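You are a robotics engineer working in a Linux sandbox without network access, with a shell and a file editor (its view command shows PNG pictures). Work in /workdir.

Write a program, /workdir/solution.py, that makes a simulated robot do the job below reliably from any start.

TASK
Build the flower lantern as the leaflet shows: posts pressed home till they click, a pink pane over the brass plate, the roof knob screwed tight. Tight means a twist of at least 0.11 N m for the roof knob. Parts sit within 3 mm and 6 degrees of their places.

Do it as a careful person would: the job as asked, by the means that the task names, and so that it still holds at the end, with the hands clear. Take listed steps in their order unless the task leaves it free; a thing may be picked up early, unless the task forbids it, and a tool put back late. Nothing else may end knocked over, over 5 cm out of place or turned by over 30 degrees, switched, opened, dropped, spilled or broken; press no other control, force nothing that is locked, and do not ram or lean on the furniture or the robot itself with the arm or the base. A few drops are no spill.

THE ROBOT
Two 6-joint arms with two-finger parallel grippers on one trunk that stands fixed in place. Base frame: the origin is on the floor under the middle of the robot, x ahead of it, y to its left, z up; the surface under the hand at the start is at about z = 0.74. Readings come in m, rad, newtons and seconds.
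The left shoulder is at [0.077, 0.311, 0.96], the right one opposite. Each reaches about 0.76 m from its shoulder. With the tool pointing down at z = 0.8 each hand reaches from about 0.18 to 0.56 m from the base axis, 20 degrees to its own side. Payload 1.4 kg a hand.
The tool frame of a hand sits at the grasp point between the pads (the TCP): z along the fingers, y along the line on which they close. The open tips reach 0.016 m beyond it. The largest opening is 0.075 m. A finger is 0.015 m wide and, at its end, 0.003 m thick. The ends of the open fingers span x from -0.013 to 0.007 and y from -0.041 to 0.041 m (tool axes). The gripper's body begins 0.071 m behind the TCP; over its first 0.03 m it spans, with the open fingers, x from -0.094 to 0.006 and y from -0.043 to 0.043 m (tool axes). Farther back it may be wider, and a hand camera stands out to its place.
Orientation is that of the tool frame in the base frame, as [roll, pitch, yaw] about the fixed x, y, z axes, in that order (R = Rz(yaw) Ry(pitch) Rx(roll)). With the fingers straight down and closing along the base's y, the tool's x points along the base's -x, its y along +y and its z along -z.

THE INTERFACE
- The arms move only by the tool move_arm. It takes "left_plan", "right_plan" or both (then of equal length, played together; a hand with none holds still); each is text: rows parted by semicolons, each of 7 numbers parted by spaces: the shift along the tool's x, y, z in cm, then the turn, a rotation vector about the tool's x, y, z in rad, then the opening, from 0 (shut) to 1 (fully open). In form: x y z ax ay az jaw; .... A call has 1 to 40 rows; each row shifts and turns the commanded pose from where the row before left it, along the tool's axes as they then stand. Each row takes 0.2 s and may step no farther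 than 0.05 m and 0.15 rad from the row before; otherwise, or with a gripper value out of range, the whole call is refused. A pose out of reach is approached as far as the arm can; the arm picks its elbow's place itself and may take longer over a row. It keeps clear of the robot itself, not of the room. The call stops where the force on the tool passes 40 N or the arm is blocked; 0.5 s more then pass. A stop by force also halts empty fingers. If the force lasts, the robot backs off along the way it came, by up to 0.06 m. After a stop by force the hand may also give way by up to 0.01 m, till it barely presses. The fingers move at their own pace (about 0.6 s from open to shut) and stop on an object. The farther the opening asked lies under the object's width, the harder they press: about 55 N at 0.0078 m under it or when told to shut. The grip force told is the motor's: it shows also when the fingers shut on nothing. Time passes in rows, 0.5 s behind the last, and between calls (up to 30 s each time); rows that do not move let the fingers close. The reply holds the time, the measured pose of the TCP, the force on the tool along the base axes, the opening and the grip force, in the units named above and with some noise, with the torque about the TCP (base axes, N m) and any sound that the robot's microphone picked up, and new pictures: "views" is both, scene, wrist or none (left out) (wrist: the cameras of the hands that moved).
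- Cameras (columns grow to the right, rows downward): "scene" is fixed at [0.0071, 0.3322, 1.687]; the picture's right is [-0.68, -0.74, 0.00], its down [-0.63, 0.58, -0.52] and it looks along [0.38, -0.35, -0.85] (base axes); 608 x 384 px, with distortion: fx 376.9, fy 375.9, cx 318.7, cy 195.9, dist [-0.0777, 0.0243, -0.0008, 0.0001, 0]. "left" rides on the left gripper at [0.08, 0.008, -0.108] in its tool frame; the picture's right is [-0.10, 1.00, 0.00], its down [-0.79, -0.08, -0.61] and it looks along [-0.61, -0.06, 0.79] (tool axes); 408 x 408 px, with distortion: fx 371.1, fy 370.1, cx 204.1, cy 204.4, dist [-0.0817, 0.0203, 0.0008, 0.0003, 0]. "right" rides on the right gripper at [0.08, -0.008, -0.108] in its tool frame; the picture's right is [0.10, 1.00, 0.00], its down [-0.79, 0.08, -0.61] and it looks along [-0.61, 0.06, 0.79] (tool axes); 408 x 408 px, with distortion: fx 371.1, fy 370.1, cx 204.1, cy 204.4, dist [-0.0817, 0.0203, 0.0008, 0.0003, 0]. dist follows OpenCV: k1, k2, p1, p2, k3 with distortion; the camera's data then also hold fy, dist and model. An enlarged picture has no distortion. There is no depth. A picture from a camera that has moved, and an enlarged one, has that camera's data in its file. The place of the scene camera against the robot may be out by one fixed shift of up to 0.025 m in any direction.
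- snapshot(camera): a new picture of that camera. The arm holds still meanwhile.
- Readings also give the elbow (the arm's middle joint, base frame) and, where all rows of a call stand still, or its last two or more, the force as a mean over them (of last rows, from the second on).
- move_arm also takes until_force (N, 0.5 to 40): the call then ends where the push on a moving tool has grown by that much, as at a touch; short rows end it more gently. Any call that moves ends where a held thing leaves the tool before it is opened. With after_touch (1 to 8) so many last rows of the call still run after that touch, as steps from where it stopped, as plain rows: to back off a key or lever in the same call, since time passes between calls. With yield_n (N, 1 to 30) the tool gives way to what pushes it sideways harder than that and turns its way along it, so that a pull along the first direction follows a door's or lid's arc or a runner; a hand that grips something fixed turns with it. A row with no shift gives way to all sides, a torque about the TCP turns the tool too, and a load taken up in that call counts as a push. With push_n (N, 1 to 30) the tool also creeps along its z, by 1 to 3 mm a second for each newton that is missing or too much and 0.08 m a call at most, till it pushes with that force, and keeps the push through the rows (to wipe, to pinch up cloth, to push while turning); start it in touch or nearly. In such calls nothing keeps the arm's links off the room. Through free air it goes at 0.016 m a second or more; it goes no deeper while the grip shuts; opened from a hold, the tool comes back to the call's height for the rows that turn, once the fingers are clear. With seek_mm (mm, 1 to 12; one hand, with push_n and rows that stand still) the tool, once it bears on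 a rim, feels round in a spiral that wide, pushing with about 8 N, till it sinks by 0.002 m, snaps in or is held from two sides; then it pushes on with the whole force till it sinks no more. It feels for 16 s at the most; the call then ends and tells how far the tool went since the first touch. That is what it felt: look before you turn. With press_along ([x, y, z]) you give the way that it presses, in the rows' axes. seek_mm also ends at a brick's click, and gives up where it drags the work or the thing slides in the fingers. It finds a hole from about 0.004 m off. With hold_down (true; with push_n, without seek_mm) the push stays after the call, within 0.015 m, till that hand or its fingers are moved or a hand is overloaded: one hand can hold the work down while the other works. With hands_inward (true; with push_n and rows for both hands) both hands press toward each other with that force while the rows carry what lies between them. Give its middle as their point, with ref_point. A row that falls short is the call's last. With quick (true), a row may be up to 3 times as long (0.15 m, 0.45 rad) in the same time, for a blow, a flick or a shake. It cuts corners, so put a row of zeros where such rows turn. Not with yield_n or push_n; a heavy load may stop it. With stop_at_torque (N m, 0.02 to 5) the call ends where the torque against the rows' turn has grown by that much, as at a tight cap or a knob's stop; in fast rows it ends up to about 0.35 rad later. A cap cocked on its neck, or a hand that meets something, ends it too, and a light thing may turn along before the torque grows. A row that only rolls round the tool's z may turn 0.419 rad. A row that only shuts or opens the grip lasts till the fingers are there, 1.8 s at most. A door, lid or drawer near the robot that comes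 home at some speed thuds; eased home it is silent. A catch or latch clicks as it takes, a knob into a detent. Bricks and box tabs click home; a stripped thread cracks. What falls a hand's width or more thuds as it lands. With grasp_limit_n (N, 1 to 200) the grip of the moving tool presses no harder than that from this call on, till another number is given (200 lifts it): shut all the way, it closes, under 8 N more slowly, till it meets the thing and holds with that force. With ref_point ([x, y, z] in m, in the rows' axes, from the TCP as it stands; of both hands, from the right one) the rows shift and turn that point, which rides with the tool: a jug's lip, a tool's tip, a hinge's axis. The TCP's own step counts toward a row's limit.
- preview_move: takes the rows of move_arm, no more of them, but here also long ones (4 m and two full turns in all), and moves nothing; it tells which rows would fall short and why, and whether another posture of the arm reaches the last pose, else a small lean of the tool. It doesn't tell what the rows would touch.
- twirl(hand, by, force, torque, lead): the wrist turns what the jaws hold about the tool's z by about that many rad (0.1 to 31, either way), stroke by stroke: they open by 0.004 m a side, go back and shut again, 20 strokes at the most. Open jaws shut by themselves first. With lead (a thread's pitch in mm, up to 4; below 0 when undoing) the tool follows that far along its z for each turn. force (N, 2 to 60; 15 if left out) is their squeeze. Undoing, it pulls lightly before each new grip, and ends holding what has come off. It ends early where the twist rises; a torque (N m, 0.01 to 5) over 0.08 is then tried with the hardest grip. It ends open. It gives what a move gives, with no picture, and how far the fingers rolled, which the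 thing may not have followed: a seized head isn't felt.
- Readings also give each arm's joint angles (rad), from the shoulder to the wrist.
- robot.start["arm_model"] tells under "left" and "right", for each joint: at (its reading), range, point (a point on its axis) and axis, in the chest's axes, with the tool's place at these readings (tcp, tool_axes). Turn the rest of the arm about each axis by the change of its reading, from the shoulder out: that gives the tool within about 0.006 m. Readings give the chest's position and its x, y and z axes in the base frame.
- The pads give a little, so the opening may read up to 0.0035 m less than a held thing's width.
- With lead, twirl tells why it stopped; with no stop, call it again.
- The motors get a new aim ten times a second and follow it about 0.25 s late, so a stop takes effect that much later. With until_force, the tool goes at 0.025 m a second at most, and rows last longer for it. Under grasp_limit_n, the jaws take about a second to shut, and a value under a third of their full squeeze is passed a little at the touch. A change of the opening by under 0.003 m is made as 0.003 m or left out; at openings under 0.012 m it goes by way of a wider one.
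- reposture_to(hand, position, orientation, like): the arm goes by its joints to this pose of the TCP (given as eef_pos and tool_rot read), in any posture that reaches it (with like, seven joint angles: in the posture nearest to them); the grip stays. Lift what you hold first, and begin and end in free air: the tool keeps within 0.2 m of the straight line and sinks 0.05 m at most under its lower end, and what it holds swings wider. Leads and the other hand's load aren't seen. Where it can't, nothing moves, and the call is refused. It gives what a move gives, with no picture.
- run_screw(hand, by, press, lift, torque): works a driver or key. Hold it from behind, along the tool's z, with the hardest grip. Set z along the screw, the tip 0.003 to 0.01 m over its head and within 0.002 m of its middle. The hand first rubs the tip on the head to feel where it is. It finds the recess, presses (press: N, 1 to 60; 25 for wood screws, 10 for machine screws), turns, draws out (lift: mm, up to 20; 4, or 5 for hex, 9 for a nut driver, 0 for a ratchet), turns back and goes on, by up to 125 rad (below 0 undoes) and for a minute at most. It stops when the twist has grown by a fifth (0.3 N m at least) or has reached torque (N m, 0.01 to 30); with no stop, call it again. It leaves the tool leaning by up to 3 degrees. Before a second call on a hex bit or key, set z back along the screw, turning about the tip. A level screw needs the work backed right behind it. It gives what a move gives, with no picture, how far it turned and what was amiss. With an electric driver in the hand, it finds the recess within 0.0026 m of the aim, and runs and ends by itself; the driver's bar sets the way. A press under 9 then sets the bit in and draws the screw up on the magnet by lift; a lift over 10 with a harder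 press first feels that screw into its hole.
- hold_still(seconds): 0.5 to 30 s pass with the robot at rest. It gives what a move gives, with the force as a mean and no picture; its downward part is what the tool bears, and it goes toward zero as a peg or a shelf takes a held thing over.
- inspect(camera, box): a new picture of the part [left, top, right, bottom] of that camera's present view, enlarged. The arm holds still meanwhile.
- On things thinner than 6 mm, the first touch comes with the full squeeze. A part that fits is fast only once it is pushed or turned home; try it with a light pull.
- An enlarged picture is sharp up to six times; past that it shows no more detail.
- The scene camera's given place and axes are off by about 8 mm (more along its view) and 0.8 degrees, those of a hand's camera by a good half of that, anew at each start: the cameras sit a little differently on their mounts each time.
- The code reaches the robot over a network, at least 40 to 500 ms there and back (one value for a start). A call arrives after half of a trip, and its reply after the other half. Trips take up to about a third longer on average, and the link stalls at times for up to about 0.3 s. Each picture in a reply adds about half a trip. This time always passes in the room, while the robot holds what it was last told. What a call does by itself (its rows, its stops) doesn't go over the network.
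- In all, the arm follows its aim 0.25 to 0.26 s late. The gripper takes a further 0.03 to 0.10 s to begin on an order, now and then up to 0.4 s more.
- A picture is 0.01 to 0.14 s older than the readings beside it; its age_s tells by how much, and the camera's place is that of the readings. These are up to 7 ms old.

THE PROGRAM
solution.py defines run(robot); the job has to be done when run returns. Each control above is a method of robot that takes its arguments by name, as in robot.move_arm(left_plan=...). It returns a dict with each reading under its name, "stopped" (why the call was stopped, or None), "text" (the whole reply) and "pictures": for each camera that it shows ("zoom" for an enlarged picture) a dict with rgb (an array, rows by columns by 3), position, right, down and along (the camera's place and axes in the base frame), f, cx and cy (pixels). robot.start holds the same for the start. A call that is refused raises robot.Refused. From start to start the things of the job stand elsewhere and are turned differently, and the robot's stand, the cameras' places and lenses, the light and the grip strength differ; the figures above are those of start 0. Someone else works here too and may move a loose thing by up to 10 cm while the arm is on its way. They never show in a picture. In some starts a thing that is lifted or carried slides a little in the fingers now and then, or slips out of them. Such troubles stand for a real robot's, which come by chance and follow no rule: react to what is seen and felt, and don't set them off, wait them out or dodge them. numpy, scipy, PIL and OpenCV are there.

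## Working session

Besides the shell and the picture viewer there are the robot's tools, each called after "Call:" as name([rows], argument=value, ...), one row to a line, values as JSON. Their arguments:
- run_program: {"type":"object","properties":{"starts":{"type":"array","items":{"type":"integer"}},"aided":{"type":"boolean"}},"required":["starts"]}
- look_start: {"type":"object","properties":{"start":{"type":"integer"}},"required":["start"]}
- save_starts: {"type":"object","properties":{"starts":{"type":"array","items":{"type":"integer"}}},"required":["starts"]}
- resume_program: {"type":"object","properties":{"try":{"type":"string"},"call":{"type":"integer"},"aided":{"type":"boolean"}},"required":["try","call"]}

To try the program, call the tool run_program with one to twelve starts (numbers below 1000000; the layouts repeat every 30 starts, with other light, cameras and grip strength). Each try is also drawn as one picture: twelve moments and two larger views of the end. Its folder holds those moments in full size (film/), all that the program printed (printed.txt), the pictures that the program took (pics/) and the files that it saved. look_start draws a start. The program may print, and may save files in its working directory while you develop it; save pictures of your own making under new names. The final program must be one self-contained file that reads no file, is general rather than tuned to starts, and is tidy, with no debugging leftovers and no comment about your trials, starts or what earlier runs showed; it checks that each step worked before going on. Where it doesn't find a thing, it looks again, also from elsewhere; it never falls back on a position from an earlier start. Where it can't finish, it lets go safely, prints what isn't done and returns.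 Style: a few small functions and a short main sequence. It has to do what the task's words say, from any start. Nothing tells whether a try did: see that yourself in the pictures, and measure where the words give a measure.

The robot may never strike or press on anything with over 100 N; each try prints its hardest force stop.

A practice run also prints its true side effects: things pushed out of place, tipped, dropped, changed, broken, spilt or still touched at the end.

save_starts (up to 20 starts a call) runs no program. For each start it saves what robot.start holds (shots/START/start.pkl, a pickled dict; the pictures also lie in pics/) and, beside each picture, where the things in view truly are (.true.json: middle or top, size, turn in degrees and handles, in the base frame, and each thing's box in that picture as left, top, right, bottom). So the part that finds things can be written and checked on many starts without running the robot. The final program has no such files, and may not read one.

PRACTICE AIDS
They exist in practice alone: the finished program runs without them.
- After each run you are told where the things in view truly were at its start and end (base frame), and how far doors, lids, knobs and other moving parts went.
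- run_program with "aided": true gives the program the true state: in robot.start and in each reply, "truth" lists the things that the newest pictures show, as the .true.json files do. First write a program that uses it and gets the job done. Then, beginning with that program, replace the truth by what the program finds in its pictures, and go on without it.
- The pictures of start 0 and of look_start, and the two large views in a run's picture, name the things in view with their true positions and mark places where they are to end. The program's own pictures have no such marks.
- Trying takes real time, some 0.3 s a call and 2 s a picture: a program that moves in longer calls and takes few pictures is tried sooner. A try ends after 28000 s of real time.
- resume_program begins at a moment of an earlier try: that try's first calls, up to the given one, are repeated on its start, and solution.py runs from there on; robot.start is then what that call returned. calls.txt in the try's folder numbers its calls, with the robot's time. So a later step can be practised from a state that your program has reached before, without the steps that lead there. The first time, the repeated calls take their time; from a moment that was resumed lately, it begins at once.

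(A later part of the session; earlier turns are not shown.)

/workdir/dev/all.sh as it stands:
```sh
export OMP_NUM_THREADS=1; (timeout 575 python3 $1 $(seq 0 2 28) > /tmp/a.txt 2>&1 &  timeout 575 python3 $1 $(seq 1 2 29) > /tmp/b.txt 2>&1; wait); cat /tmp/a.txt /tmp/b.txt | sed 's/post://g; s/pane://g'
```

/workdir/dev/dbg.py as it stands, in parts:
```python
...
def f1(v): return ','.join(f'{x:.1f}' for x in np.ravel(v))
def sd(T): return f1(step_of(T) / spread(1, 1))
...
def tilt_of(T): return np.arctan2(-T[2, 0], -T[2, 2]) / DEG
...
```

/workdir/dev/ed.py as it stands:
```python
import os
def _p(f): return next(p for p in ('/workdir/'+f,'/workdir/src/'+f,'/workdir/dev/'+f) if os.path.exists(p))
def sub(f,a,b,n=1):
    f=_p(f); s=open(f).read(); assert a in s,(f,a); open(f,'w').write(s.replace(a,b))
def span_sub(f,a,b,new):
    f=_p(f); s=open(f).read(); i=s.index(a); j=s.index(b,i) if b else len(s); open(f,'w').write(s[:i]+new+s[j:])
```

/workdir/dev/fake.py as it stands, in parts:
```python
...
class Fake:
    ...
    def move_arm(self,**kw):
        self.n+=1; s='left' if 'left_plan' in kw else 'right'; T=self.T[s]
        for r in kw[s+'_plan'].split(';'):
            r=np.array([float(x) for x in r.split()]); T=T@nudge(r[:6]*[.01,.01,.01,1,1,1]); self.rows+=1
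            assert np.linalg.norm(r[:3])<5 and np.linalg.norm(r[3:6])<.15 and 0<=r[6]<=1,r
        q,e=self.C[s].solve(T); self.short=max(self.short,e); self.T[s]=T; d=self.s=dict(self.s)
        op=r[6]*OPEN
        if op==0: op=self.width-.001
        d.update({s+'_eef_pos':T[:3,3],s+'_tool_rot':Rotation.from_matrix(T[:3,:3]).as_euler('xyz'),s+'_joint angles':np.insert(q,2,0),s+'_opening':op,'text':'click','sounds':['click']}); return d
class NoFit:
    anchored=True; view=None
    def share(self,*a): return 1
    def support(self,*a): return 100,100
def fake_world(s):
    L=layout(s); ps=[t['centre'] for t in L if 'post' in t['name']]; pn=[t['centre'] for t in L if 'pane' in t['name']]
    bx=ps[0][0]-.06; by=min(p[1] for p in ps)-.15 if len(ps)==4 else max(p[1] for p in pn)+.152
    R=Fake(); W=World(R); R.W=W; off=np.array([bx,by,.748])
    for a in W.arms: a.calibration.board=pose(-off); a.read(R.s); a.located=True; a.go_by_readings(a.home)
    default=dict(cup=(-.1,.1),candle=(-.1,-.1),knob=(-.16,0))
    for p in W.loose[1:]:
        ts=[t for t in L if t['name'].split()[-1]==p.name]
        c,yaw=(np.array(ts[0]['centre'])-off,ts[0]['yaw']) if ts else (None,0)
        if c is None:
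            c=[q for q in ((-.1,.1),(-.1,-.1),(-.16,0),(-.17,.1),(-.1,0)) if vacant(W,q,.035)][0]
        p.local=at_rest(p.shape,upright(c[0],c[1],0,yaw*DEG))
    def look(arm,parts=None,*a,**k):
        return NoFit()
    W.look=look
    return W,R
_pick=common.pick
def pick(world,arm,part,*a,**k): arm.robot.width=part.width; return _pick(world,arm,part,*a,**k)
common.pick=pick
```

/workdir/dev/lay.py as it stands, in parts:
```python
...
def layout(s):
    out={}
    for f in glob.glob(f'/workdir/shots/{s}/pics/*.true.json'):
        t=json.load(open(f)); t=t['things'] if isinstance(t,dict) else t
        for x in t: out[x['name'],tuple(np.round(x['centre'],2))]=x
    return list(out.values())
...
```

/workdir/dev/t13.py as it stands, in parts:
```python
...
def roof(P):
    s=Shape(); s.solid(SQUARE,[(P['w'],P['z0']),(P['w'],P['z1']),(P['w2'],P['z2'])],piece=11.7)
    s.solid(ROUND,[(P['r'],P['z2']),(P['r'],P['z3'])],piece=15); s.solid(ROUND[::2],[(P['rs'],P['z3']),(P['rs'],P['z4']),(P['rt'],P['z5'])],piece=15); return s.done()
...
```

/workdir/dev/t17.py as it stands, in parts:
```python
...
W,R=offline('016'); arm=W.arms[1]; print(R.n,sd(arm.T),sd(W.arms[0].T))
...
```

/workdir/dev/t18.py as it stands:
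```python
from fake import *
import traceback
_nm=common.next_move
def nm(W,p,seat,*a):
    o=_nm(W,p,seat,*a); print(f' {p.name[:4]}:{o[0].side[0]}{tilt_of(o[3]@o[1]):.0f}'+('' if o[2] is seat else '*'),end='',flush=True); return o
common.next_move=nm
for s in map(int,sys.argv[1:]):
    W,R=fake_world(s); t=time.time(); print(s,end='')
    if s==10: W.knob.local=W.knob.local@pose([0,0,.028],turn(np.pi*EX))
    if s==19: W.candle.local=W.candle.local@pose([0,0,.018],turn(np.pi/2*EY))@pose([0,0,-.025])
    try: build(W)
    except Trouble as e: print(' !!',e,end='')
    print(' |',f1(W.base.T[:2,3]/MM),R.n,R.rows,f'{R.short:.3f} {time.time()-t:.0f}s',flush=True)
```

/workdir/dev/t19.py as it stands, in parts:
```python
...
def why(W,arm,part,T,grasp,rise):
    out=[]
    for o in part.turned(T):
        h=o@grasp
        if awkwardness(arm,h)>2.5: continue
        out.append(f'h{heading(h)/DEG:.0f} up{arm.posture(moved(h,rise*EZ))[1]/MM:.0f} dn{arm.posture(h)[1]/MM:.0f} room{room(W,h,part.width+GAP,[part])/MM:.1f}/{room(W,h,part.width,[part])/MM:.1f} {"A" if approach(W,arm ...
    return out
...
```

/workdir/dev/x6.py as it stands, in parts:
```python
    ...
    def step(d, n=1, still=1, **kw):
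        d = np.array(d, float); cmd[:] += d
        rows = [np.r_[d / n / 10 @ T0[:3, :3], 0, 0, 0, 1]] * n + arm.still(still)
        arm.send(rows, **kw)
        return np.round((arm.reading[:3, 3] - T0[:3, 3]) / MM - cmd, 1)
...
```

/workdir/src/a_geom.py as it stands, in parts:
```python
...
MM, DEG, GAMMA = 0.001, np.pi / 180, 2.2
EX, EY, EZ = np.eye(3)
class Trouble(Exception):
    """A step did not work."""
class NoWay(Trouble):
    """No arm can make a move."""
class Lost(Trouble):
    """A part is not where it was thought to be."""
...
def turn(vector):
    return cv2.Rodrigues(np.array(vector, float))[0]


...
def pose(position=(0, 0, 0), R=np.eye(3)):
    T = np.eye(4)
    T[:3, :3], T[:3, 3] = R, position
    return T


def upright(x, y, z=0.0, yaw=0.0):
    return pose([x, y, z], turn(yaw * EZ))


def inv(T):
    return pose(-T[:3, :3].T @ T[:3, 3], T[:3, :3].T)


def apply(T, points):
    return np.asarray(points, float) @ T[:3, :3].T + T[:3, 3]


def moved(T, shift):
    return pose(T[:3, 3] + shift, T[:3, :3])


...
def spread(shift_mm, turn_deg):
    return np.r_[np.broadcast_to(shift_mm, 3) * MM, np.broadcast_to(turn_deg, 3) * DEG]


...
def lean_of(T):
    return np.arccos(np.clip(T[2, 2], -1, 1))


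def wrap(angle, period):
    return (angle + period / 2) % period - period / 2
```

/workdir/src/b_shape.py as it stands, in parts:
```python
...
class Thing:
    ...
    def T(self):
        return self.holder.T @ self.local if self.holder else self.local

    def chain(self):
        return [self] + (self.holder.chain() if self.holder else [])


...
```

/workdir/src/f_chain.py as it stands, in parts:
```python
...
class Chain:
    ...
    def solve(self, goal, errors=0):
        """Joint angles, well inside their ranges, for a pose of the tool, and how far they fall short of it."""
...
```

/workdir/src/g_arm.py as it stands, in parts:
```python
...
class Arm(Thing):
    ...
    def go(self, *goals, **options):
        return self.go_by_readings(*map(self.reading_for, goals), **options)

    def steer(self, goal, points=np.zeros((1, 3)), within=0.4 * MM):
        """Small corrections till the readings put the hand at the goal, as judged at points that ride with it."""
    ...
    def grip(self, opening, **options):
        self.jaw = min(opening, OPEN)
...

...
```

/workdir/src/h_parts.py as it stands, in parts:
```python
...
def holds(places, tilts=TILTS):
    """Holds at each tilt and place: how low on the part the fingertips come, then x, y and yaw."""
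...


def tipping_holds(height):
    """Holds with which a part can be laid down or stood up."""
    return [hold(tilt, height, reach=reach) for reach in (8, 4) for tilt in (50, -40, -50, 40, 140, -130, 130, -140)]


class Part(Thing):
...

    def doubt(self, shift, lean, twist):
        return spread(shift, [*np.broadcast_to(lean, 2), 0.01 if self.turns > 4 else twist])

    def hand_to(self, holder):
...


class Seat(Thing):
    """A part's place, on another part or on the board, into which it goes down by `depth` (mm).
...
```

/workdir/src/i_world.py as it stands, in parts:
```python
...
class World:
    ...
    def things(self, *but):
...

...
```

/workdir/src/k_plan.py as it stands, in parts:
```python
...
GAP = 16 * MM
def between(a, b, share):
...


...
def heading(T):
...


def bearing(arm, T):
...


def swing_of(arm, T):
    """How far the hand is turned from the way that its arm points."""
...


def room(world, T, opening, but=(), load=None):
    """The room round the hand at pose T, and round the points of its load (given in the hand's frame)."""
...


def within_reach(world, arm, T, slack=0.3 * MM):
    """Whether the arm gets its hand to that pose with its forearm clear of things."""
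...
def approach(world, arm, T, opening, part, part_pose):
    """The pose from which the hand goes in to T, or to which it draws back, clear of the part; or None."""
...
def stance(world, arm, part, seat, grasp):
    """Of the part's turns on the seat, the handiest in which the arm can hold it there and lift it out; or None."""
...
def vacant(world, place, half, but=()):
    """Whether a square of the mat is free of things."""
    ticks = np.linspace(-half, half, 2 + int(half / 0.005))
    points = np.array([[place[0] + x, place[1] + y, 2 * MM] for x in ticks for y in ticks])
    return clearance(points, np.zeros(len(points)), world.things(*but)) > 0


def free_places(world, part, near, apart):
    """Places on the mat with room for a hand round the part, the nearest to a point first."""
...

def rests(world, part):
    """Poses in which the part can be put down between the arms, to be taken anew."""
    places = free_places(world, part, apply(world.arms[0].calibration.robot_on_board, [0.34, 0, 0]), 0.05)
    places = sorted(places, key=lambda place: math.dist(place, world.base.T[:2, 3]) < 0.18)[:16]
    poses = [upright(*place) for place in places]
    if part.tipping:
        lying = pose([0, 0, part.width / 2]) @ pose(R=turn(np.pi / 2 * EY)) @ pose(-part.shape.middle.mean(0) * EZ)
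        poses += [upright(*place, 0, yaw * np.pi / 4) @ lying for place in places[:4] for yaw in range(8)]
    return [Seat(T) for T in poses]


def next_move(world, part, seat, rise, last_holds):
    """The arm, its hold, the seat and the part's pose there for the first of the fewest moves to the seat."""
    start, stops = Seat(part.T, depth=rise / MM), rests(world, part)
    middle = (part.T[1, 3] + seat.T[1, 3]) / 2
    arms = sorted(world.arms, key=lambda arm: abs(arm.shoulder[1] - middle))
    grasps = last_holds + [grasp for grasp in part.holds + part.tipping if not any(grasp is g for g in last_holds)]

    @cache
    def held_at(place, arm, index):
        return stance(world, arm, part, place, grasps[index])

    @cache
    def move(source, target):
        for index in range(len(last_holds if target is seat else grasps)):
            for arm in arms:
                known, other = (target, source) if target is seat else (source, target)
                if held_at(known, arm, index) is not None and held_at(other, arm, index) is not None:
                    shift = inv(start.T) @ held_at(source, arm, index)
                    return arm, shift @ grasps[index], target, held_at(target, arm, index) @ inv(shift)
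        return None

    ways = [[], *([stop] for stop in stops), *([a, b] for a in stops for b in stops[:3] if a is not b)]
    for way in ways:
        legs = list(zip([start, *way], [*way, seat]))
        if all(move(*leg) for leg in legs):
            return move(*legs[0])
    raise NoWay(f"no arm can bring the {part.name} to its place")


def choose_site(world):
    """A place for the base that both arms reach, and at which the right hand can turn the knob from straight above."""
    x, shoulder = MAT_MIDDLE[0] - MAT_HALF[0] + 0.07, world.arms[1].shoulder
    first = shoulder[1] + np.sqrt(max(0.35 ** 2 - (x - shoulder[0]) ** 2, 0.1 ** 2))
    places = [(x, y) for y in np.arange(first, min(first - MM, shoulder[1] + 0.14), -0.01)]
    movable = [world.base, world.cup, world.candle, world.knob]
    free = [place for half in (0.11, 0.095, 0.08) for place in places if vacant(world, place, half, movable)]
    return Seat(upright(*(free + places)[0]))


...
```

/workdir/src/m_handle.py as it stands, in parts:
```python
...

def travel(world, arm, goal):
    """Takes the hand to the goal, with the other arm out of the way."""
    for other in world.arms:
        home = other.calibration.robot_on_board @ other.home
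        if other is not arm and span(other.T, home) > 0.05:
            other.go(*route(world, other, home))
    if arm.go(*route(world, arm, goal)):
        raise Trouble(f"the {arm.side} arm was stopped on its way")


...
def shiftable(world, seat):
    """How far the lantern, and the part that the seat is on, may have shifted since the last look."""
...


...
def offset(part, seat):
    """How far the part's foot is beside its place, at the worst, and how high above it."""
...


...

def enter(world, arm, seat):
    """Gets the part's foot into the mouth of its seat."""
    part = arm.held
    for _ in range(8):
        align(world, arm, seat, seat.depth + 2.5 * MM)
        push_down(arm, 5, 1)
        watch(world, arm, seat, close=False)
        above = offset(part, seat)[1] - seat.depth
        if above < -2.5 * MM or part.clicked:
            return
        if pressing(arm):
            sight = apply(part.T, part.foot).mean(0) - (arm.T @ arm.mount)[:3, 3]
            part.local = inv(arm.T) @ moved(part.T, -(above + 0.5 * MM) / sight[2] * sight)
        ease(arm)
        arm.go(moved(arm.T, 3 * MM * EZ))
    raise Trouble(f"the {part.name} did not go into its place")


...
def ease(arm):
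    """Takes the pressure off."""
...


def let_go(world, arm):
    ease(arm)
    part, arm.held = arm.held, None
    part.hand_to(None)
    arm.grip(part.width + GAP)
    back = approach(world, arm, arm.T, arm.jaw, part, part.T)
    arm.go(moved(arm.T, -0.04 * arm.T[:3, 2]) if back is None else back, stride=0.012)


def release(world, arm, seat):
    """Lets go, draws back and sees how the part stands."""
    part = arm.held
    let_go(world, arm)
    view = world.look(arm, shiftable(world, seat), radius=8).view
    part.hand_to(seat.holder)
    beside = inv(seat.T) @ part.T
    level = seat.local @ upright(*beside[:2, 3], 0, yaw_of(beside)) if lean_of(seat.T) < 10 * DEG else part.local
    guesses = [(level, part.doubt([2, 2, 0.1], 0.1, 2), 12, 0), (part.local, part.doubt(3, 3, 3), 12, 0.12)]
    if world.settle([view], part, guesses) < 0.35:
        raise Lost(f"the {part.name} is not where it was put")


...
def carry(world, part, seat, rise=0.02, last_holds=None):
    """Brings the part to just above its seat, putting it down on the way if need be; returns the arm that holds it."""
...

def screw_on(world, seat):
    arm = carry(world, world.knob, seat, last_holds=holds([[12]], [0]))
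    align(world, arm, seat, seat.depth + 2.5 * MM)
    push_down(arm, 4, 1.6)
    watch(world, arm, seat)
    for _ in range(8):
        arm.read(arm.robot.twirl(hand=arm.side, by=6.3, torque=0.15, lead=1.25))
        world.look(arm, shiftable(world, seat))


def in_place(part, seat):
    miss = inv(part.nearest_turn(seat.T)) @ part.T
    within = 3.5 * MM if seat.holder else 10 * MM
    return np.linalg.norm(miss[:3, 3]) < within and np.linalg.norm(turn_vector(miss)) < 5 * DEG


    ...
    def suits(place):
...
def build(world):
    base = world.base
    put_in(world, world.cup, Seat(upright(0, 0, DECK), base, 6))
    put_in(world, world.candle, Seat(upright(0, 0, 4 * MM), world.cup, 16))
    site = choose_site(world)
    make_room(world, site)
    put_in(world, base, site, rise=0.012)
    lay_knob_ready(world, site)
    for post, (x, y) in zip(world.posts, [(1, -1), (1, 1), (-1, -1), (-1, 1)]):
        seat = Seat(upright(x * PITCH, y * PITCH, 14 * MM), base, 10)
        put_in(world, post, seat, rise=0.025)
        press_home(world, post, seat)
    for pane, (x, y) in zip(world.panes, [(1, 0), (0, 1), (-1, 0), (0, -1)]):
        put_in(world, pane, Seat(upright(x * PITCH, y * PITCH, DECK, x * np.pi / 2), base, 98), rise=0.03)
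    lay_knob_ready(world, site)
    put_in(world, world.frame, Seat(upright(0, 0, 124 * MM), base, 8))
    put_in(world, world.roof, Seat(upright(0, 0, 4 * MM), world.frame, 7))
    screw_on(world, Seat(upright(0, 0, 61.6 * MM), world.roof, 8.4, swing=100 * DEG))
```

View /workdir/v/a.png

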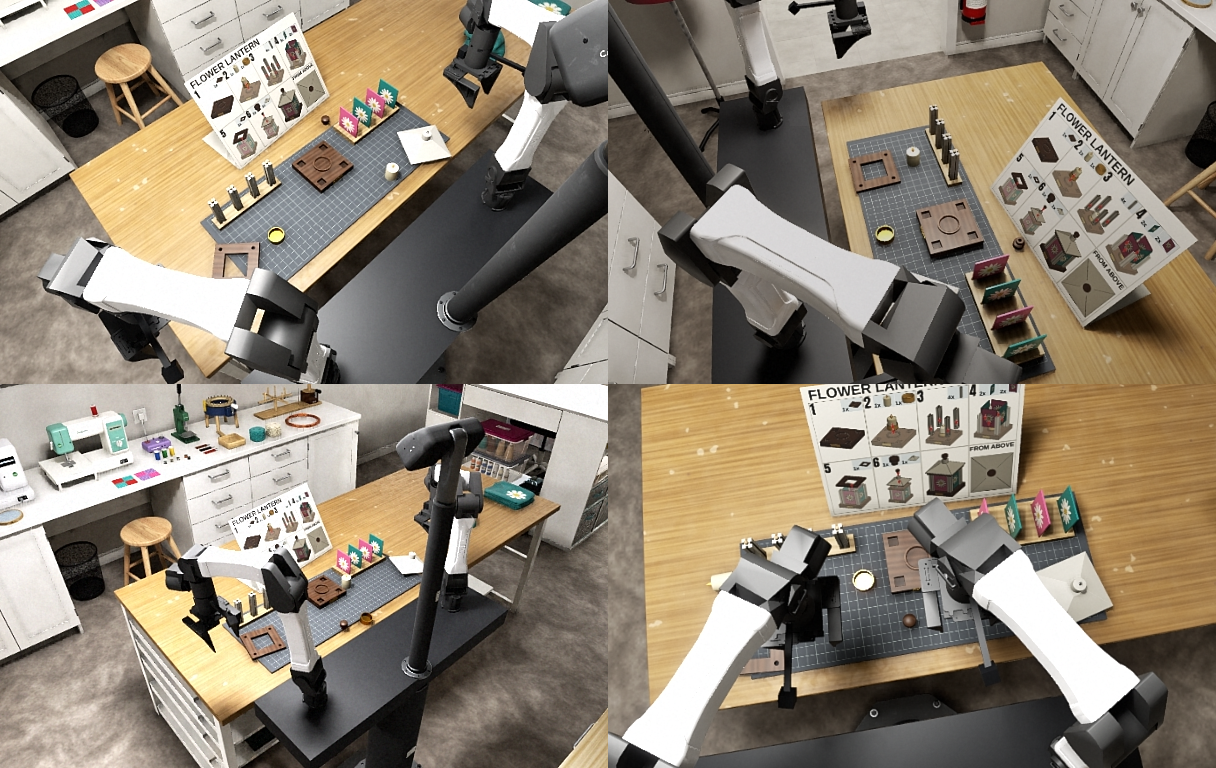

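```bash
cd /workdir/dev; python3 - <<'EOF'
from ed import *
sub('m_handle.py','''def enter(world, arm, seat):
    """Gets the part's foot into the mouth of its seat."""''','''def enter(world, arm, seat, way_in=2.5 * MM):
    """Gets the part's foot into the mouth of its seat."""''')
sub('m_handle.py','if above < -2.5 * MM or','if above < -way_in or')
span_sub('m_handle.py','def let_go','def release','''def draw_back(world, arm, part):
    back = approach(world, arm, arm.T, arm.jaw, part, part.T)
    arm.go(moved(arm.T, -0.04 * arm.T[:3, 2]) if back is None else back, stride=0.012)


def let_go(arm):
    ease(arm)
    part, arm.held = arm.held, None
    part.hand_to(None)
    arm.grip(part.width + GAP)


''')
sub('m_handle.py','''    let_go(world, arm)
''','''    let_go(arm)
    draw_back(world, arm, part)
''')
span_sub('m_handle.py','def screw_on','def in_place','''def roll(arm, knob, angle, step, **options):
    """Turns the hand about the knob's axis, following its thread; tells whether that was stopped."""
    axis, before = pose(knob.T[:3, 3]), heading(arm.T)
    goals = [axis @ upright(0, 0, LEAD * a, a) @ inv(axis) @ arm.T
             for a in np.linspace(0, angle, 2 + int(abs(angle) / step))[1:]]
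    stopped = arm.go(*goals, **options)
    if arm.jaw == 0:
        knob.local = moved(knob.local, LEAD * (angle + wrap(heading(arm.T) - before - angle, 2 * np.pi)) * EZ)
    return bool(stopped)


def regrip(world, arm, knob, seat):
    """Opens, turns back, looks at the knob on its stud and takes it anew; returns the gap under it."""
    arm.grip(knob.width + GAP)
    roll(arm, knob, seat.swing - swing_of(arm, arm.T), 10 * DEG)
    free = shiftable(world, seat) | {world.roof: world.roof.doubt([0.5, 0.5, 0.1], 0.05, 2)}
    if world.look(arm, free | {knob: knob.doubt([0.1, 0.1, 0.5], 0.01, 0)}).share(knob) < 0.35:
        draw_back(world, arm, knob)
        raise Lost("the knob is not on its stud")
    return knob.local[2, 3] - seat.local[2, 3]


def screw_on(world, seat):
    """Stands the knob on its stud and turns it, stroke by stroke, till it is down and a fresh grip finds it tight."""
    knob, grasp = world.knob, holds([[12]], [0])[0]
    arm = carry(world, knob, seat, last_holds=[grasp])
    enter(world, arm, seat, 1.2 * MM)
    arm.held, down = None, False
    knob.holder, knob.local = seat.holder, moved(seat.local, offset(knob, seat)[1] * EZ)
    for _ in range(24):
        if down:
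            arm.go(moved(arm.T, -1.5 * MM * EZ))
            stopped = roll(arm, knob, -30 * DEG, 1.5 * DEG, stop_at_torque=TIGHT)
        else:
            stopped = roll(arm, knob, -seat.swing - swing_of(arm, arm.T), 10 * DEG, stop_at_torque=SNUG)
        gap = regrip(world, arm, knob, seat)
        if down and stopped:
            return draw_back(world, arm, knob)
        down = gap < 1.2 * MM and (down or stopped)
        arm.steer(upright(*knob.T[:3, 3], bearing(arm, knob.T) + seat.swing) @ grasp, within=0.6 * MM)
        arm.grip(0)
    arm.grip(knob.width + GAP)
    draw_back(world, arm, knob)
    raise Trouble("the knob did not come tight")


''')
sub('m_handle.py','''def travel(world''','''LEAD, SNUG, TIGHT = 1 * MM / (2 * np.pi), 0.14, 0.21


def travel(world''')
sub('m_handle.py','swing=100 * DEG','swing=95 * DEG')
sub('fake.py','''    anchored=True; view=None''','''    anchored=True; view=None''')
sub('fake.py','''    W.look=look
''','''    W.look=look; W.settle=lambda views,part,guesses: (setattr(part,'local',guesses[0][0]),1)[1]
    for a in W.arms: a.view=lambda: None
''')
sub('fake.py',"""'text':'click','sounds':['click']}); return d""","""'text':'','heard':'snap' if 'push_n' in kw else None,'stopped':'torque' if 'stop_at_torque' in kw and W_gap(self.W) else None}); return d
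def W_gap(W): return W.knob.local[2,3]<.0622""")
sub('fake.py',"""        q,e=self.C[s].solve(T)""","""        if 'push_n' in kw:
            arm=self.W.arms[s=='right']; T=moved(T,-min(offset(arm.held,self.seat)[1]-(.0062 if self.seat.swing else 0),.012)*EZ)
        q,e=self.C[s].solve(T)""")
sub('fake.py',"""        if op==0: op=self.width-.001
""","""        if op==0: op=self.width-.001
        d[s+'_wrist_force']=[0,0,6*('push_n' in kw)]
""")
sub('fake.py','''common.pick=pick''','''common.pick=pick
_watch=common.watch
def watch(world,arm,seat,*a,**k): arm.robot.seat=seat; return _watch(world,arm,seat,*a,**k)
common.watch=watch''')
EOF
sed -i "s/    d=self.s=dict(self.s)/XX/" fake.py; grep -n "d=self.s" fake.py | cut -c1-60; timeout 500 python3 t18.py 23
```

```text
18:        q,e=self.C[s].solve(T); self.short=max(self.short
23 cup:r-0 cand:l30 base:r10 post:r40 post:l20 post:l20 post:l10 pane:r10 pane:r10 pane:r10 pane:r10 fram:l20 roof:r10 knob:r-0 | -125.0,-34.3 271 2043 0.000 16s
```

```bash
cd /workdir/dev; python3 - <<'EOF'
from ed import *
sub('m_handle.py','''before = pose(knob.T[:3, 3]), heading(arm.T)''','''before = pose(knob.T[:3, 3]), swing_of(arm, arm.T)''')
sub('m_handle.py','''LEAD * (angle + wrap(heading(arm.T) - before - angle, 2 * np.pi)) * EZ)''','''LEAD * (swing_of(arm, arm.T) - before) * EZ)''')
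EOF
sh all.sh t18.py
```

```text
0 cup:r20 cand:r10 base:r10 r40 l20 l20 l10 r10 r10 r10 r10 knob:r30 fram:l20 roof:r10 knob:r-0 | -125.0,-34.3 280 2035 0.000 28s
2 cup:l10 cand:l10 base:l-0 !! the left arm found no free way | 0.0,-0.0 31 134 0.000 17s
4 cup:l-0 cand:l-0 knob:r10 base:r20 l40 l20 l20 l10 r10 r10 r10 r10 fram:l20 roof:r10 knob:r-0 | -125.0,-134.3 282 2165 0.000 56s
6 cup:r10 cand:l10 knob:r10 base:r10 l20 l10 l10 l10 r10 r10 r10 r10 fram:l10 roof:r10 knob:r-0 | -125.0,-113.9 282 2111 0.000 14s
8 cup:r10 cand:l40 base:r10 l40 l20 l20 l10 r10 r10 r10 r10 fram:l20 roof:r10 knob:r-0 | -125.0,-84.3 270 2032 0.000 16s
10 cup:r10 cand:l20 base:r10 l20 l10 l10 l10 r10 r10 r10 r10 fram:l10 roof:r10 !! no arm can bring the knob to its place | -125.0,36.1 191 969 0.000 29s
12 cup:r10 cand:r10 knob:r10 base:r10 r40 l20 l20 l10 r10 r10 r10 r10 fram:l20 roof:r10 knob:r-0 | -125.0,-34.3 279 2028 0.000 15s
14 cup:l10 cand:l20 knob:r20 base:r10 l20 l10 l10 l10 r10 r10 r10 r10 fram:l10 roof:r10 knob:r-0 | -125.0,-63.9 281 2081 0.000 15s
16 cup:r10 cand:l30 knob:r-0 base:r10 l40 l20 l20 l10 r10 r10 r10 r10 fram:l20 roof:r10 knob:r30* knob:r-0 | -125.0,-84.3 288 2158 0.000 21s
18 cup:r40 cand:r10 base:r10 r20 r30 l20 l20 r10 r10 r10 r20 fram:r10 roof:r10 knob:r-0 | -125.0,65.7 266 1927 0.000 14s
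20 cup:l10 cand:l10 roof:l30 base:l-0 l40 l20 l20 l10 r10 r10 r10 r10 fram:l20 roof:l30 knob:r-0 | -125.0,-184.3 278 2062 0.000 15s
22 cup:r10 cand:r20 knob:r30 base:r10 r40 l20 l20 l10 r10 r10 r10 r10 fram:l20 roof:r10 knob:r-0 | -125.0,-34.3 279 2035 0.000 15s
24 cup:r10 cand:r10 knob:r10 base:r10 r40 l20 l20 l10 r10 r10 r10 r10 fram:l20 roof:r10 knob:r-0 | -125.0,-34.3 279 2015 0.000 13s
26 cup:r-0 cand:l-0 roof:r30 base:r20 l40 l20 l20 l10 r10 r10 r10 r10 fram:l20 roof:l30 knob:r-0 | -125.0,-134.3 281 2153 0.000 16s
28 cup:l10 cand:l10 knob:l10 base:l10 l20 l10 l10 l10 r10 r10 r10 r10 fram:l10 roof:r10 knob:r-0 | -125.0,-163.9 277 2039 0.000 13s
1 cup:r50 cand:r10 knob:r10 base:r10 r40 l20 l20 l10 r10 r10 r10 r10 fram:r10 roof:r10 knob:r-0 | -125.0,-34.3 277 2013 0.000 17s
3 cup:r10 cand:r-0 knob:r10 base:r10 l40 l20 l20 l10 r10 r10 r10 r10 fram:l20 roof:r10 knob:r30* knob:r-0 | -125.0,-84.3 288 2145 0.000 34s
5 cup:l20 cand:r10 base:r10 l40 l20 l20 l10 r10 r10 r10 r10 knob:r20 fram:l20 roof:r10 knob:r-0 | -125.0,-84.3 280 2063 0.000 28s
7 cup:r10 cand:r10 base:r10 l20 l10 l10 l10 r10 r10 r10 r10 fram:l10 roof:r10 knob:r-0 | -125.0,-13.9 269 2006 0.000 13s
9 cup:r10 cand:l-0 knob:r10 base:r10 l20 l10 l10 l10 r10 r10 r10 r10 fram:l10 roof:r10 knob:r-0 | -125.0,-13.9 282 2109 0.000 13s
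11 cup:l10 cand:l10 knob:l10 base:r10 l20 l10 l10 l10 r10 r10 r10 r10 fram:l10 roof:r10 knob:l30* knob:r-0 | -125.0,-113.9 292 2131 0.000 19s
13 cup:r10 cand:r10 knob:r10 base:r10 r40 l20 l20 l10 r10 r10 r10 r10 fram:l20 roof:r10 knob:r-0 | -125.0,-34.3 279 2038 0.000 14s
15 cup:l-0 cand:l-0 knob:r10 base:r20 l40 l20 l20 l10 r10 r10 r10 r10 fram:l20 roof:r10 knob:r-0 | -125.0,-134.3 280 2124 0.000 16s
17 cup:l10 cand:r10 knob:r-0 base:r10 l20 l10 l10 l10 r10 r10 r10 r10 fram:l10 roof:r10 knob:r-0 | -125.0,-13.9 281 2090 0.000 13s
19 cup:r10 cand:l-50* cand:r10 knob:r10 base:r10 r40 l20 l20 l10 r10 r10 r10 r10 fram:l20 roof:r10 knob:r-0 | -125.0,-34.3 292 2150 0.000 16s
21 cup:r10 cand:r10 knob:r10 base:r10 r40 l20 l20 l10 r10 r10 r10 r10 fram:l20 roof:r10 knob:r-0 | -125.0,-34.3 279 2020 0.000 15s
23 cup:r-0 cand:l30 base:r10 r40 l20 l20 l10 r10 r10 r10 r10 fram:l20 roof:r10 knob:r-0 | -125.0,-34.3 271 2043 0.000 15s
25 cup:r10 cand:r10 knob:r10 base:r10 r20 r30 l20 l20 r10 r10 r10 r20 fram:r10 roof:r10 knob:r-0 | -125.0,65.7 277 1983 0.000 14s
27 cup:r30 cand:r-0 knob:r10 base:r10 l20 l10 l10 l10 r10 r10 r10 r10 fram:l10 roof:r10 knob:r-0 | -125.0,36.1 279 2131 0.000 14s
29 cup:r10 cand:r10 knob:r30 base:r10 r40 l20 l20 l10 r10 r10 r10 r10 fram:l20 roof:r10 knob:r-0 | -125.0,-34.3 280 2035 0.000 14s
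```

```bash
cd /workdir/dev; cat t19.py | head -20; cat > t26.py <<'EOF'
from fake import *
import traceback
W,R=fake_world(2)
for p in W.loose: print(p.name,sd(p.T))
print([f1(a.shoulder/MM) for a in W.arms])
_r=common.route
def route(w,arm,goal):
    try: return _r(w,arm,goal)
    except NoWay:
        print('start',sd(arm.T),'goal',sd(goal),f1(tilt_of(arm.T)),heading(arm.T)/DEG,heading(goal)/DEG,arm.held and arm.held.name)
        for up in (0,.01,.02,.03,.04,.06): print(up,within_reach(w,arm,moved(arm.T,up*EZ)),within_reach(w,arm,moved(goal,up*EZ)))
        for s in np.linspace(0,1,8):
            T=between(arm.T,goal,s); but=[t for t in w.things(arm) if arm in t.chain()]; load=np.concatenate([apply(inv(arm.T) @ t.T, t.shape.middle) for t in but])
            print(f1(s),within_reach(w,arm,T,.005),room(w,T,.056,but,load))
        raise
common.route=route
try: build(W)
except Trouble as e: print(e)
for p in W.loose: print(p.name,sd(p.T))
EOF
python3 t26.py
```

```text
from fake import *
def why(W,arm,part,T,grasp,rise):
    out=[]
    for o in part.turned(T):
        h=o@grasp
        if awkwardness(arm,h)>2.5: continue
        out.append(f'h{heading(h)/DEG:.0f} up{arm.posture(moved(h,rise*EZ))[1]/MM:.0f} dn{arm.posture(h)[1]/MM:.0f} room{room(W,h,part.width+GAP,[part])/MM:.1f}/{room(W,h,part.width,[part])/MM:.1f} {"A" if approach(W,arm,h,part.width+GAP,part,o) is not None else "-"}')
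    return out
if __name__=='__main__':
    W,R=fake_world(1); W.base.local=upright(-.125,-.06); W.cup.local=upright(-.125,-.06,.024); W.candle.local=upright(-.125,-.06,.028); W.knob.local=upright(0,0)
    for p,c in zip(W.posts,SQUARE): p.local=W.base.T@upright(*c*PITCH,.012)
    pane=W.panes[0]; arm=W.arms[1]
    for g in pane.holds[:16]:
        print(f'{tilt_of(g):.0f}',f1(g[:3,3]/MM),why(W,arm,pane,pane.T,g,.038),'||',why(W,arm,pane,W.base.T@upright(PITCH,0,DECK,np.pi/2),g,.106))
base 0.0,0.0,0.0,0.0,0.0,0.0
cup -31.0,128.0,0.0,0.0,0.0,154.0
candle -160.0,0.0,0.0,0.0,0.0,0.0
frame -54.0,307.0,0.0,-0.0,-0.0,-127.0
roof -134.0,-349.0,0.0,0.0,0.0,128.0
knob -170.0,100.0,0.0,0.0,0.0,0.0
['-433.0,199.9,171.0', '-433.2,-400.1,171.0']
start -0.0,-0.0,54.1,-90.0,155.9,0.0 goal -125.0,-234.3,50.1,-90.0,155.9,0.0 0.0 60.00019370185273 60.000193701852744 base
0 True True
0.01 True True
0.02 True True
0.03 True True
0.04 True True
0.06 True False
0.0 True 0.011999999999877602
0.1 True 0.011428571428466532
0.3 True -0.0005404495745489069
0.4 True -0.007414285714355588
0.6 True 0.0008285645551150429
0.7 True 0.008152295592279653
0.9 True -0.0015714285714111794
1.0 True -0.0010000000000001232
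the left arm found no free way
base 0.0,-0.0,12.0,-0.0,-0.0,-0.0
cup 0.0,-0.0,36.0,0.0,-0.0,-180.0
candle -0.0,-0.0,40.0,-0.0,-0.0,-0.0
frame -54.0,307.0,0.0,-0.0,-0.0,-127.0
roof -134.0,-349.0,0.0,0.0,0.0,128.0
knob -170.0,100.0,0.0,0.0,0.0,0.0
```

```bash
cd /workdir/dev; python3 - <<'EOF'
from ed import *
sub('k_plan.py','''[[place[0] + x, place[1] + y, 2 * MM] for x in ticks for y in ticks])''','''[[place[0] + x, place[1] + y, z * MM] for x in ticks for y in ticks for z in (2, 9)])''')
sub('t19.py','awkwardness(arm,h)>2.5','abs(swing_of(arm,h))>2.5')
EOF
cat > t26.py <<'EOF'
from t19 import *
W,R=fake_world(10); print(layout(10)[-4:])
W.knob.local=W.knob.local@pose([0,0,.028],turn(np.pi*EX))
try: build(W)
except Trouble as e: print(e)
k=W.knob; print(sd(k.T), f1(W.arms[1].shoulder/MM)); k.turns=8
for g in k.tipping[4:]:
    print(f'{tilt_of(g):.0f}',f1(g[:3,3]/MM),why(W,W.arms[1],k,k.T,g,.028))
st=rests(W,k); k.turns=24
for g in k.tipping:
    print(f'{tilt_of(g):.0f}',[i for i,s in enumerate(st) if stance(W,W.arms[1],k,s,g) is not None])
EOF
python3 t26.py | cut -c1-260
```

```text
[{'name': 'lantern post', 'centre': [0.503, 0.17, 0.807], 'size': [0.02, 0.02, 0.118], 'yaw': -90.0, 'tilt': 0, 'foot_top_z': [0.748, 0.866], 'box': [-7, 253, 27, 304]}, {'name': 'lantern post', 'centre': [0.503, 0.11, 0.807], 'size': [0.02, 0.02, 0.118], 'yaw
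no arm can bring the knob to its place
150.0,-88.0,20.0,15.7,179.3,0.0 -383.2,-200.1,171.0
140 -5.1,0.0,11.9 ['h-10 up371 dn355 room-129.2/-129.2 -', 'h-55 up331 dn314 room-77.0/-77.0 -', 'h-100 up0 dn0 room-20.0/-20.0 -', 'h125 up0 dn0 room-5.4/-5.4 -', 'h80 up330 dn313 room-48.6/-48.6 -', 'h35 up370 dn354 room-120.6/-120.6 -']
-130 6.1,0.0,12.9 ['h-10 up0 dn0 room-10.3/-10.3 -', 'h-55 up0 dn0 room-10.3/-10.3 -', 'h-100 up186 dn164 room-28.8/-28.8 -', 'h125 up135 dn341 room-51.2/-51.2 -', 'h80 up0 dn0 room-8.3/-8.3 -', 'h35 up0 dn0 room-28.0/-28.0 -']
130 -6.1,0.0,12.9 ['h-10 up368 dn352 room-122.1/-122.1 -', 'h-55 up312 dn295 room-98.8/-98.8 -', 'h-100 up0 dn0 room-20.9/-20.9 -', 'h125 up0 dn0 room-18.3/-18.3 -', 'h80 up310 dn293 room-45.2/-45.2 -', 'h35 up367 dn351 room-134.3/-134.3 -']
-140 5.1,0.0,11.9 ['h-10 up0 dn0 room-0.6/-0.6 -', 'h-55 up0 dn0 room-3.9/-2.1 -', 'h-100 up235 dn263 room-24.5/-24.5 -', 'h125 up127 dn255 room-73.3/-73.3 -', 'h80 up0 dn0 room-7.6/-7.6 -', 'h35 up0 dn0 room-1.9/-1.9 -']
50 -9.2,0.0,25.7 ['h-10 up464 dn452 room-60.0/-60.0 -', 'h-55 up428 dn416 room-60.0/-60.0 -', 'h-100 up516 dn497 room-60.0/-60.0 -', 'h125 up526 dn508 room-60.0/-60.0 -', 'h80 up427 dn415 room-60.0/-60.0 -', 'h35 up463 dn452 room-60.0/-60.0 -']
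-40 7.7,0.0,27.2 ['h-10 up643 dn547 room-63.3/-63.3 -', 'h-55 up196 dn211 room-63.3/-63.3 -', 'h-100 up344 dn348 room-63.3/-63.3 -', 'h125 up345 dn348 room-63.3/-63.3 -', 'h80 up201 dn217 room-63.3/-63.3 -', 'h35 up642 dn527 room-63.3/-63.3 -']
-50 9.2,0.0,25.7 ['h-10 up586 dn607 room-82.4/-82.4 -', 'h-55 up188 dn189 room-82.4/-82.4 -', 'h-100 up347 dn349 room-82.4/-82.4 -', 'h125 up343 dn346 room-82.4/-82.4 -', 'h80 up192 dn198 room-82.4/-82.4 -', 'h35 up586 dn607 room-82.4/-82.4 -']
40 -7.7,0.0,27.2 ['h-10 up486 dn474 room-58.9/-58.9 -', 'h-55 up459 dn447 room-58.9/-58.9 -', 'h-100 up532 dn516 room-58.9/-58.9 -', 'h125 up540 dn524 room-58.9/-58.9 -', 'h80 up458 dn447 room-58.9/-58.9 -', 'h35 up485 dn474 room-58.9/-58.9 -']
140 -7.7,0.0,8.8 ['h-10 up374 dn358 room-130.9/-130.9 -', 'h-55 up334 dn317 room-77.7/-77.7 -', 'h-100 up0 dn0 room-20.0/-20.0 -', 'h125 up0 dn0 room-3.3/-3.3 -', 'h80 up332 dn316 room-48.2/-48.2 -', 'h35 up374 dn358 room-121.8/-121.8 -']
-130 9.2,0.0,10.3 ['h-10 up0 dn0 room-7.7/-7.7 -', 'h-55 up0 dn0 room-7.7/-7.7 -', 'h-100 up287 dn329 room-28.6/-28.6 -', 'h125 up213 dn328 room-52.3/-52.3 -', 'h80 up0 dn0 room-7.7/-7.7 -', 'h35 up0 dn0 room-25.4/-25.4 -']
130 -9.2,0.0,10.3 ['h-10 up372 dn356 room-119.1/-119.1 -', 'h-55 up314 dn298 room-99.8/-99.8 -', 'h-100 up0 dn0 room-23.2/-23.2 -', 'h125 up0 dn0 room-18.6/-18.6 -', 'h80 up313 dn296 room-45.0/-45.0 -', 'h35 up371 dn355 room-131.8/-131.8 -']
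-140 7.7,0.0,8.8 ['h-10 up0 dn0 room2.4/2.4 A', 'h-55 up0 dn0 room-1.7/0.1 -', 'h-100 up159 dn274 room-24.1/-24.1 -', 'h125 up226 dn298 room-74.0/-74.0 -', 'h80 up0 dn0 room-6.4/-6.4 -', 'h35 up0 dn0 room1.2/1.2 -']
50 [0, 1, 3, 4, 5, 6, 7, 9, 10, 11, 12, 13, 14, 15]
-40 [0, 1, 2, 3, 4, 6, 10, 11, 13, 14, 15, 28]
-50 [28]
40 [0, 1, 3, 4, 5, 6, 7, 8, 9, 10, 11, 12, 13, 14, 15]
140 [24]
-130 []
130 [16, 24]
-140 []
50 [0, 1, 3, 4, 5, 6, 7, 9, 10, 11, 12, 13, 14, 15]
-40 [0, 1, 2, 3, 4, 6, 10, 11, 13, 14, 15, 28, 46]
-50 [28, 46]
40 [0, 1, 3, 4, 5, 6, 7, 8, 9, 10, 11, 12, 13, 14, 15]
140 [24, 42]
-130 []
130 [24, 42]
-140 []
```

```bash
cd /workdir/dev; python3 - <<'EOF'
from ed import *
span_sub('k_plan.py','def rests','def next_move','''def rests(world, part):
    """Seats on which the part can be put down between the arms, to be taken anew or to be righted step by step."""
    places = free_places(world, part, apply(world.arms[0].calibration.robot_on_board, [0.34, 0, 0]), 0.05)
    places = sorted(places, key=lambda place: math.dist(place, world.base.T[:2, 3]) < 0.18)[:16]
    poses = [upright(*place) for place in places]
    if part.tipping and lean_of(part.T) > 45 * DEG:
        poses += [upright(*place, 0, yaw * np.pi / 4) @ part.tipped(90) for place in places[:12] for yaw in range(8)]
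    if part.tipping and lean_of(part.T) > 135 * DEG:
        poses += [upright(*place) @ part.tipped(180) for place in places]
    return [Seat(T) for T in poses]


''')
span_sub('k_plan.py','    ways = [[], *(','def choose_site','''    if move(start, seat):
        return move(start, seat)
    first_moves, queue = {}, [start]
    for source in queue:
        for stop in stops:
            if stop not in first_moves and move(source, stop):
                first_moves[stop] = first_moves.get(source) or move(source, stop)
                queue.append(stop)
                if move(stop, seat):
                    return first_moves[stop]
    raise NoWay(f"no arm can bring the {part.name} to its place")


''')
sub('h_parts.py','''for tilt in (50, -40, -50, 40, 140, -130, 130, -140)]''','''
            for tilt in (-40, 50, -50, 40, -130, 140, -140, 130, -80, 100, -170)]''')
sub('h_parts.py','''for reach in (8, 4) 
''','''for reach in (8, 4)
''')
sub('h_parts.py','''    def doubt(self, shift, lean, twist):
        return spread(shift, [*np.broadcast_to(lean, 2), 0.01 if self.turns > 4 else twist])
''','''    def tipped(self, degrees):
        """Its pose when it is tipped over by that much, resting on a level with its middle over the origin."""
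        T = pose(R=turn(degrees * DEG * EY))
        points = apply(T, self.shape.middle)
        return moved(T, -np.r_[np.mean([points.min(0), points.max(0)], 0)[:2], points[:, 2].min()])

    def doubt(self, shift, lean, twist):
        """The covariance of its pose if it may have shifted along the board's axes, leant and turned (mm, degrees)."""
        idle = self.turns > 4 and abs(self.T[2, 2]) > 0.8
        J = block_diag(*[self.T[:3, :3].T] * 2) * spread(shift, [lean, lean, 0.01 if idle else twist])
        return J @ J.T
''')
EOF
grep -n "\.doubt(" ../src/*.py | cut -c1-170; export OMP_NUM_THREADS=1; (timeout 500 python3 t18.py 10 & timeout 500 python3 t18.py 2 19 16; wait)
```

```text
../src/g_arm.py:103:        self.calibration.learn(self.angles, self.reading, self.local, fit.doubt(self))
../src/i_world.py:49:        view, parts, doubt = view or arm.view(), parts or {}, arm.doubt()
../src/m_handle.py:24:        guesses = [(part.local @ upright(x * MM, y * MM), part.doubt([3, 3, 0.5], 1.5, 3), 12, 0)
../src/m_handle.py:35:    world.look(arm, {part: part.doubt([2, 2, 0.5], 1.5, 2)})
../src/m_handle.py:58:    free = {part: part.doubt([0.5, 0.5, 0.1], 0.05, 0.5) for part in seat.chain()[1:2]}
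../src/m_handle.py:59:    return free | {world.base: world.base.doubt([1, 1, 0.01], 0.01, 1)}
../src/m_handle.py:160:    guesses = [(level, part.doubt([2, 2, 0.1], 0.1, 2), 12, 0), (part.local, part.doubt(3, 3, 3), 12, 0.12)]
../src/m_handle.py:219:    free = shiftable(world, seat) | {world.roof: world.roof.doubt([0.5, 0.5, 0.1], 0.05, 2)}
../src/m_handle.py:220:    if world.look(arm, free | {knob: knob.doubt([0.1, 0.1, 0.5], 0.01, 0)}).share(knob) < 0.35:
2 cup:l1010 cup:r10 cand:l10 cand:l20 base:l-0 base:r10 !! the left arm found no free way | 0.0,-0.0 31 134 0.000 14s
19 cup:r10 cand:l-50* cand:r10 knob:r40* knob:r10 base:r10 post:r40 post:l20 post:l20 post:l10 pane:r10 pane:r10 pane:r10 knob:l-40* pane:r10 knob:l50* fram:l20 roof:r10 knob:r-0 | -125.0,-34.3 293 2155 0.000 16s
16 cup:r10 cand:l30 knob:r-0 base:r10 knob:r20 post:l40 post:l20 post:l20 post:l10 post:l20 post:l10 post:l10 post:l10 pane:r10 pane:r10 pane:r10 pane:r10 pane:r10 pane:r10 pane:r10 pane:r10 fram:l20 fram:l10 roof:r10 roof:r10 knob:r-0 knob:r-0 | -125.0,-84.3 281 2103 0.000 16s
 | -125.0,36.1 311 2355 0.000 48s
```

```bash
cd /workdir/dev; python3 - <<'EOF'
from ed import *
sub('m_handle.py','(part.local @ upright(x * MM, y * MM), part.doubt','(moved(part.local, [x * MM, y * MM, 0]), part.doubt')
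EOF
cat > t26.py <<'EOF'
from fake import *
import traceback
W,R=fake_world(2)
_r=common.route
def route(w,arm,goal):
    try: return _r(w,arm,goal)
    except NoWay:
        print('start',sd(arm.T),'goal',sd(goal),f1(tilt_of(arm.T)),heading(arm.T)/DEG,heading(goal)/DEG,arm.held and arm.held.name)
        for up in (0,.01,.02,.03,.04,.06): print(up,within_reach(w,arm,moved(arm.T,up*EZ)),within_reach(w,arm,moved(goal,up*EZ)))
        for s in np.linspace(0,1,8):
            T=between(arm.T,goal,s); but=[t for t in w.things(arm) if arm in t.chain()]; load=np.concatenate([apply(inv(arm.T) @ t.T, t.shape.middle) for t in but])
            print(f1(s),within_reach(w,arm,T,.005),room(w,T,.056,but,load))
        raise
common.route=route
_sa=common.set_aside
def sa(W,p,near,suits):
    pl=free_places(W,p,near,.015); print('aside',p.name,len(pl),[f1(q/MM) for q in pl if suits(q)][:9]); return _sa(W,p,near,suits)
common.set_aside=sa
try: build(W)
except Trouble as e: print(e)
for p in W.loose: print(p.name,sd(p.T))
print([(t['name'],t['centre']) for t in layout(2) if 'p' not in t['name'].split()[-1][0]])
EOF
python3 t26.py
```

```text
aside roof 8 []
start -0.0,-0.0,54.1,-90.0,155.9,0.0 goal -125.0,-234.3,50.1,-90.0,155.9,0.0 0.0 60.00019370185273 60.000193701852744 base
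0 True True
0.01 True True
0.02 True True
0.03 True True
0.04 True True
0.06 True False
0.0 True 0.011999999999877602
0.1 True 0.011428571428466532
0.3 True -0.0005404495745489069
0.4 True -0.007414285714355588
0.6 True 0.0008285645551150429
0.7 True 0.008152295592279653
0.9 True -0.0015714285714111794
1.0 True -0.0010000000000001232
the left arm found no free way
base 0.0,-0.0,12.0,-0.0,-0.0,-0.0
cup 0.0,-0.0,36.0,0.0,-0.0,-180.0
candle -0.0,-0.0,40.0,-0.0,-0.0,-0.0
frame -54.0,307.0,0.0,-0.0,-0.0,-127.0
roof -134.0,-349.0,0.0,0.0,0.0,128.0
knob -170.0,100.0,0.0,0.0,0.0,0.0
[('candle cup', [0.462, 0.228, 0.758]), ('top frame', [0.439, 0.407, 0.753]), ('lantern roof', [0.359, -0.249, 0.783])]
```

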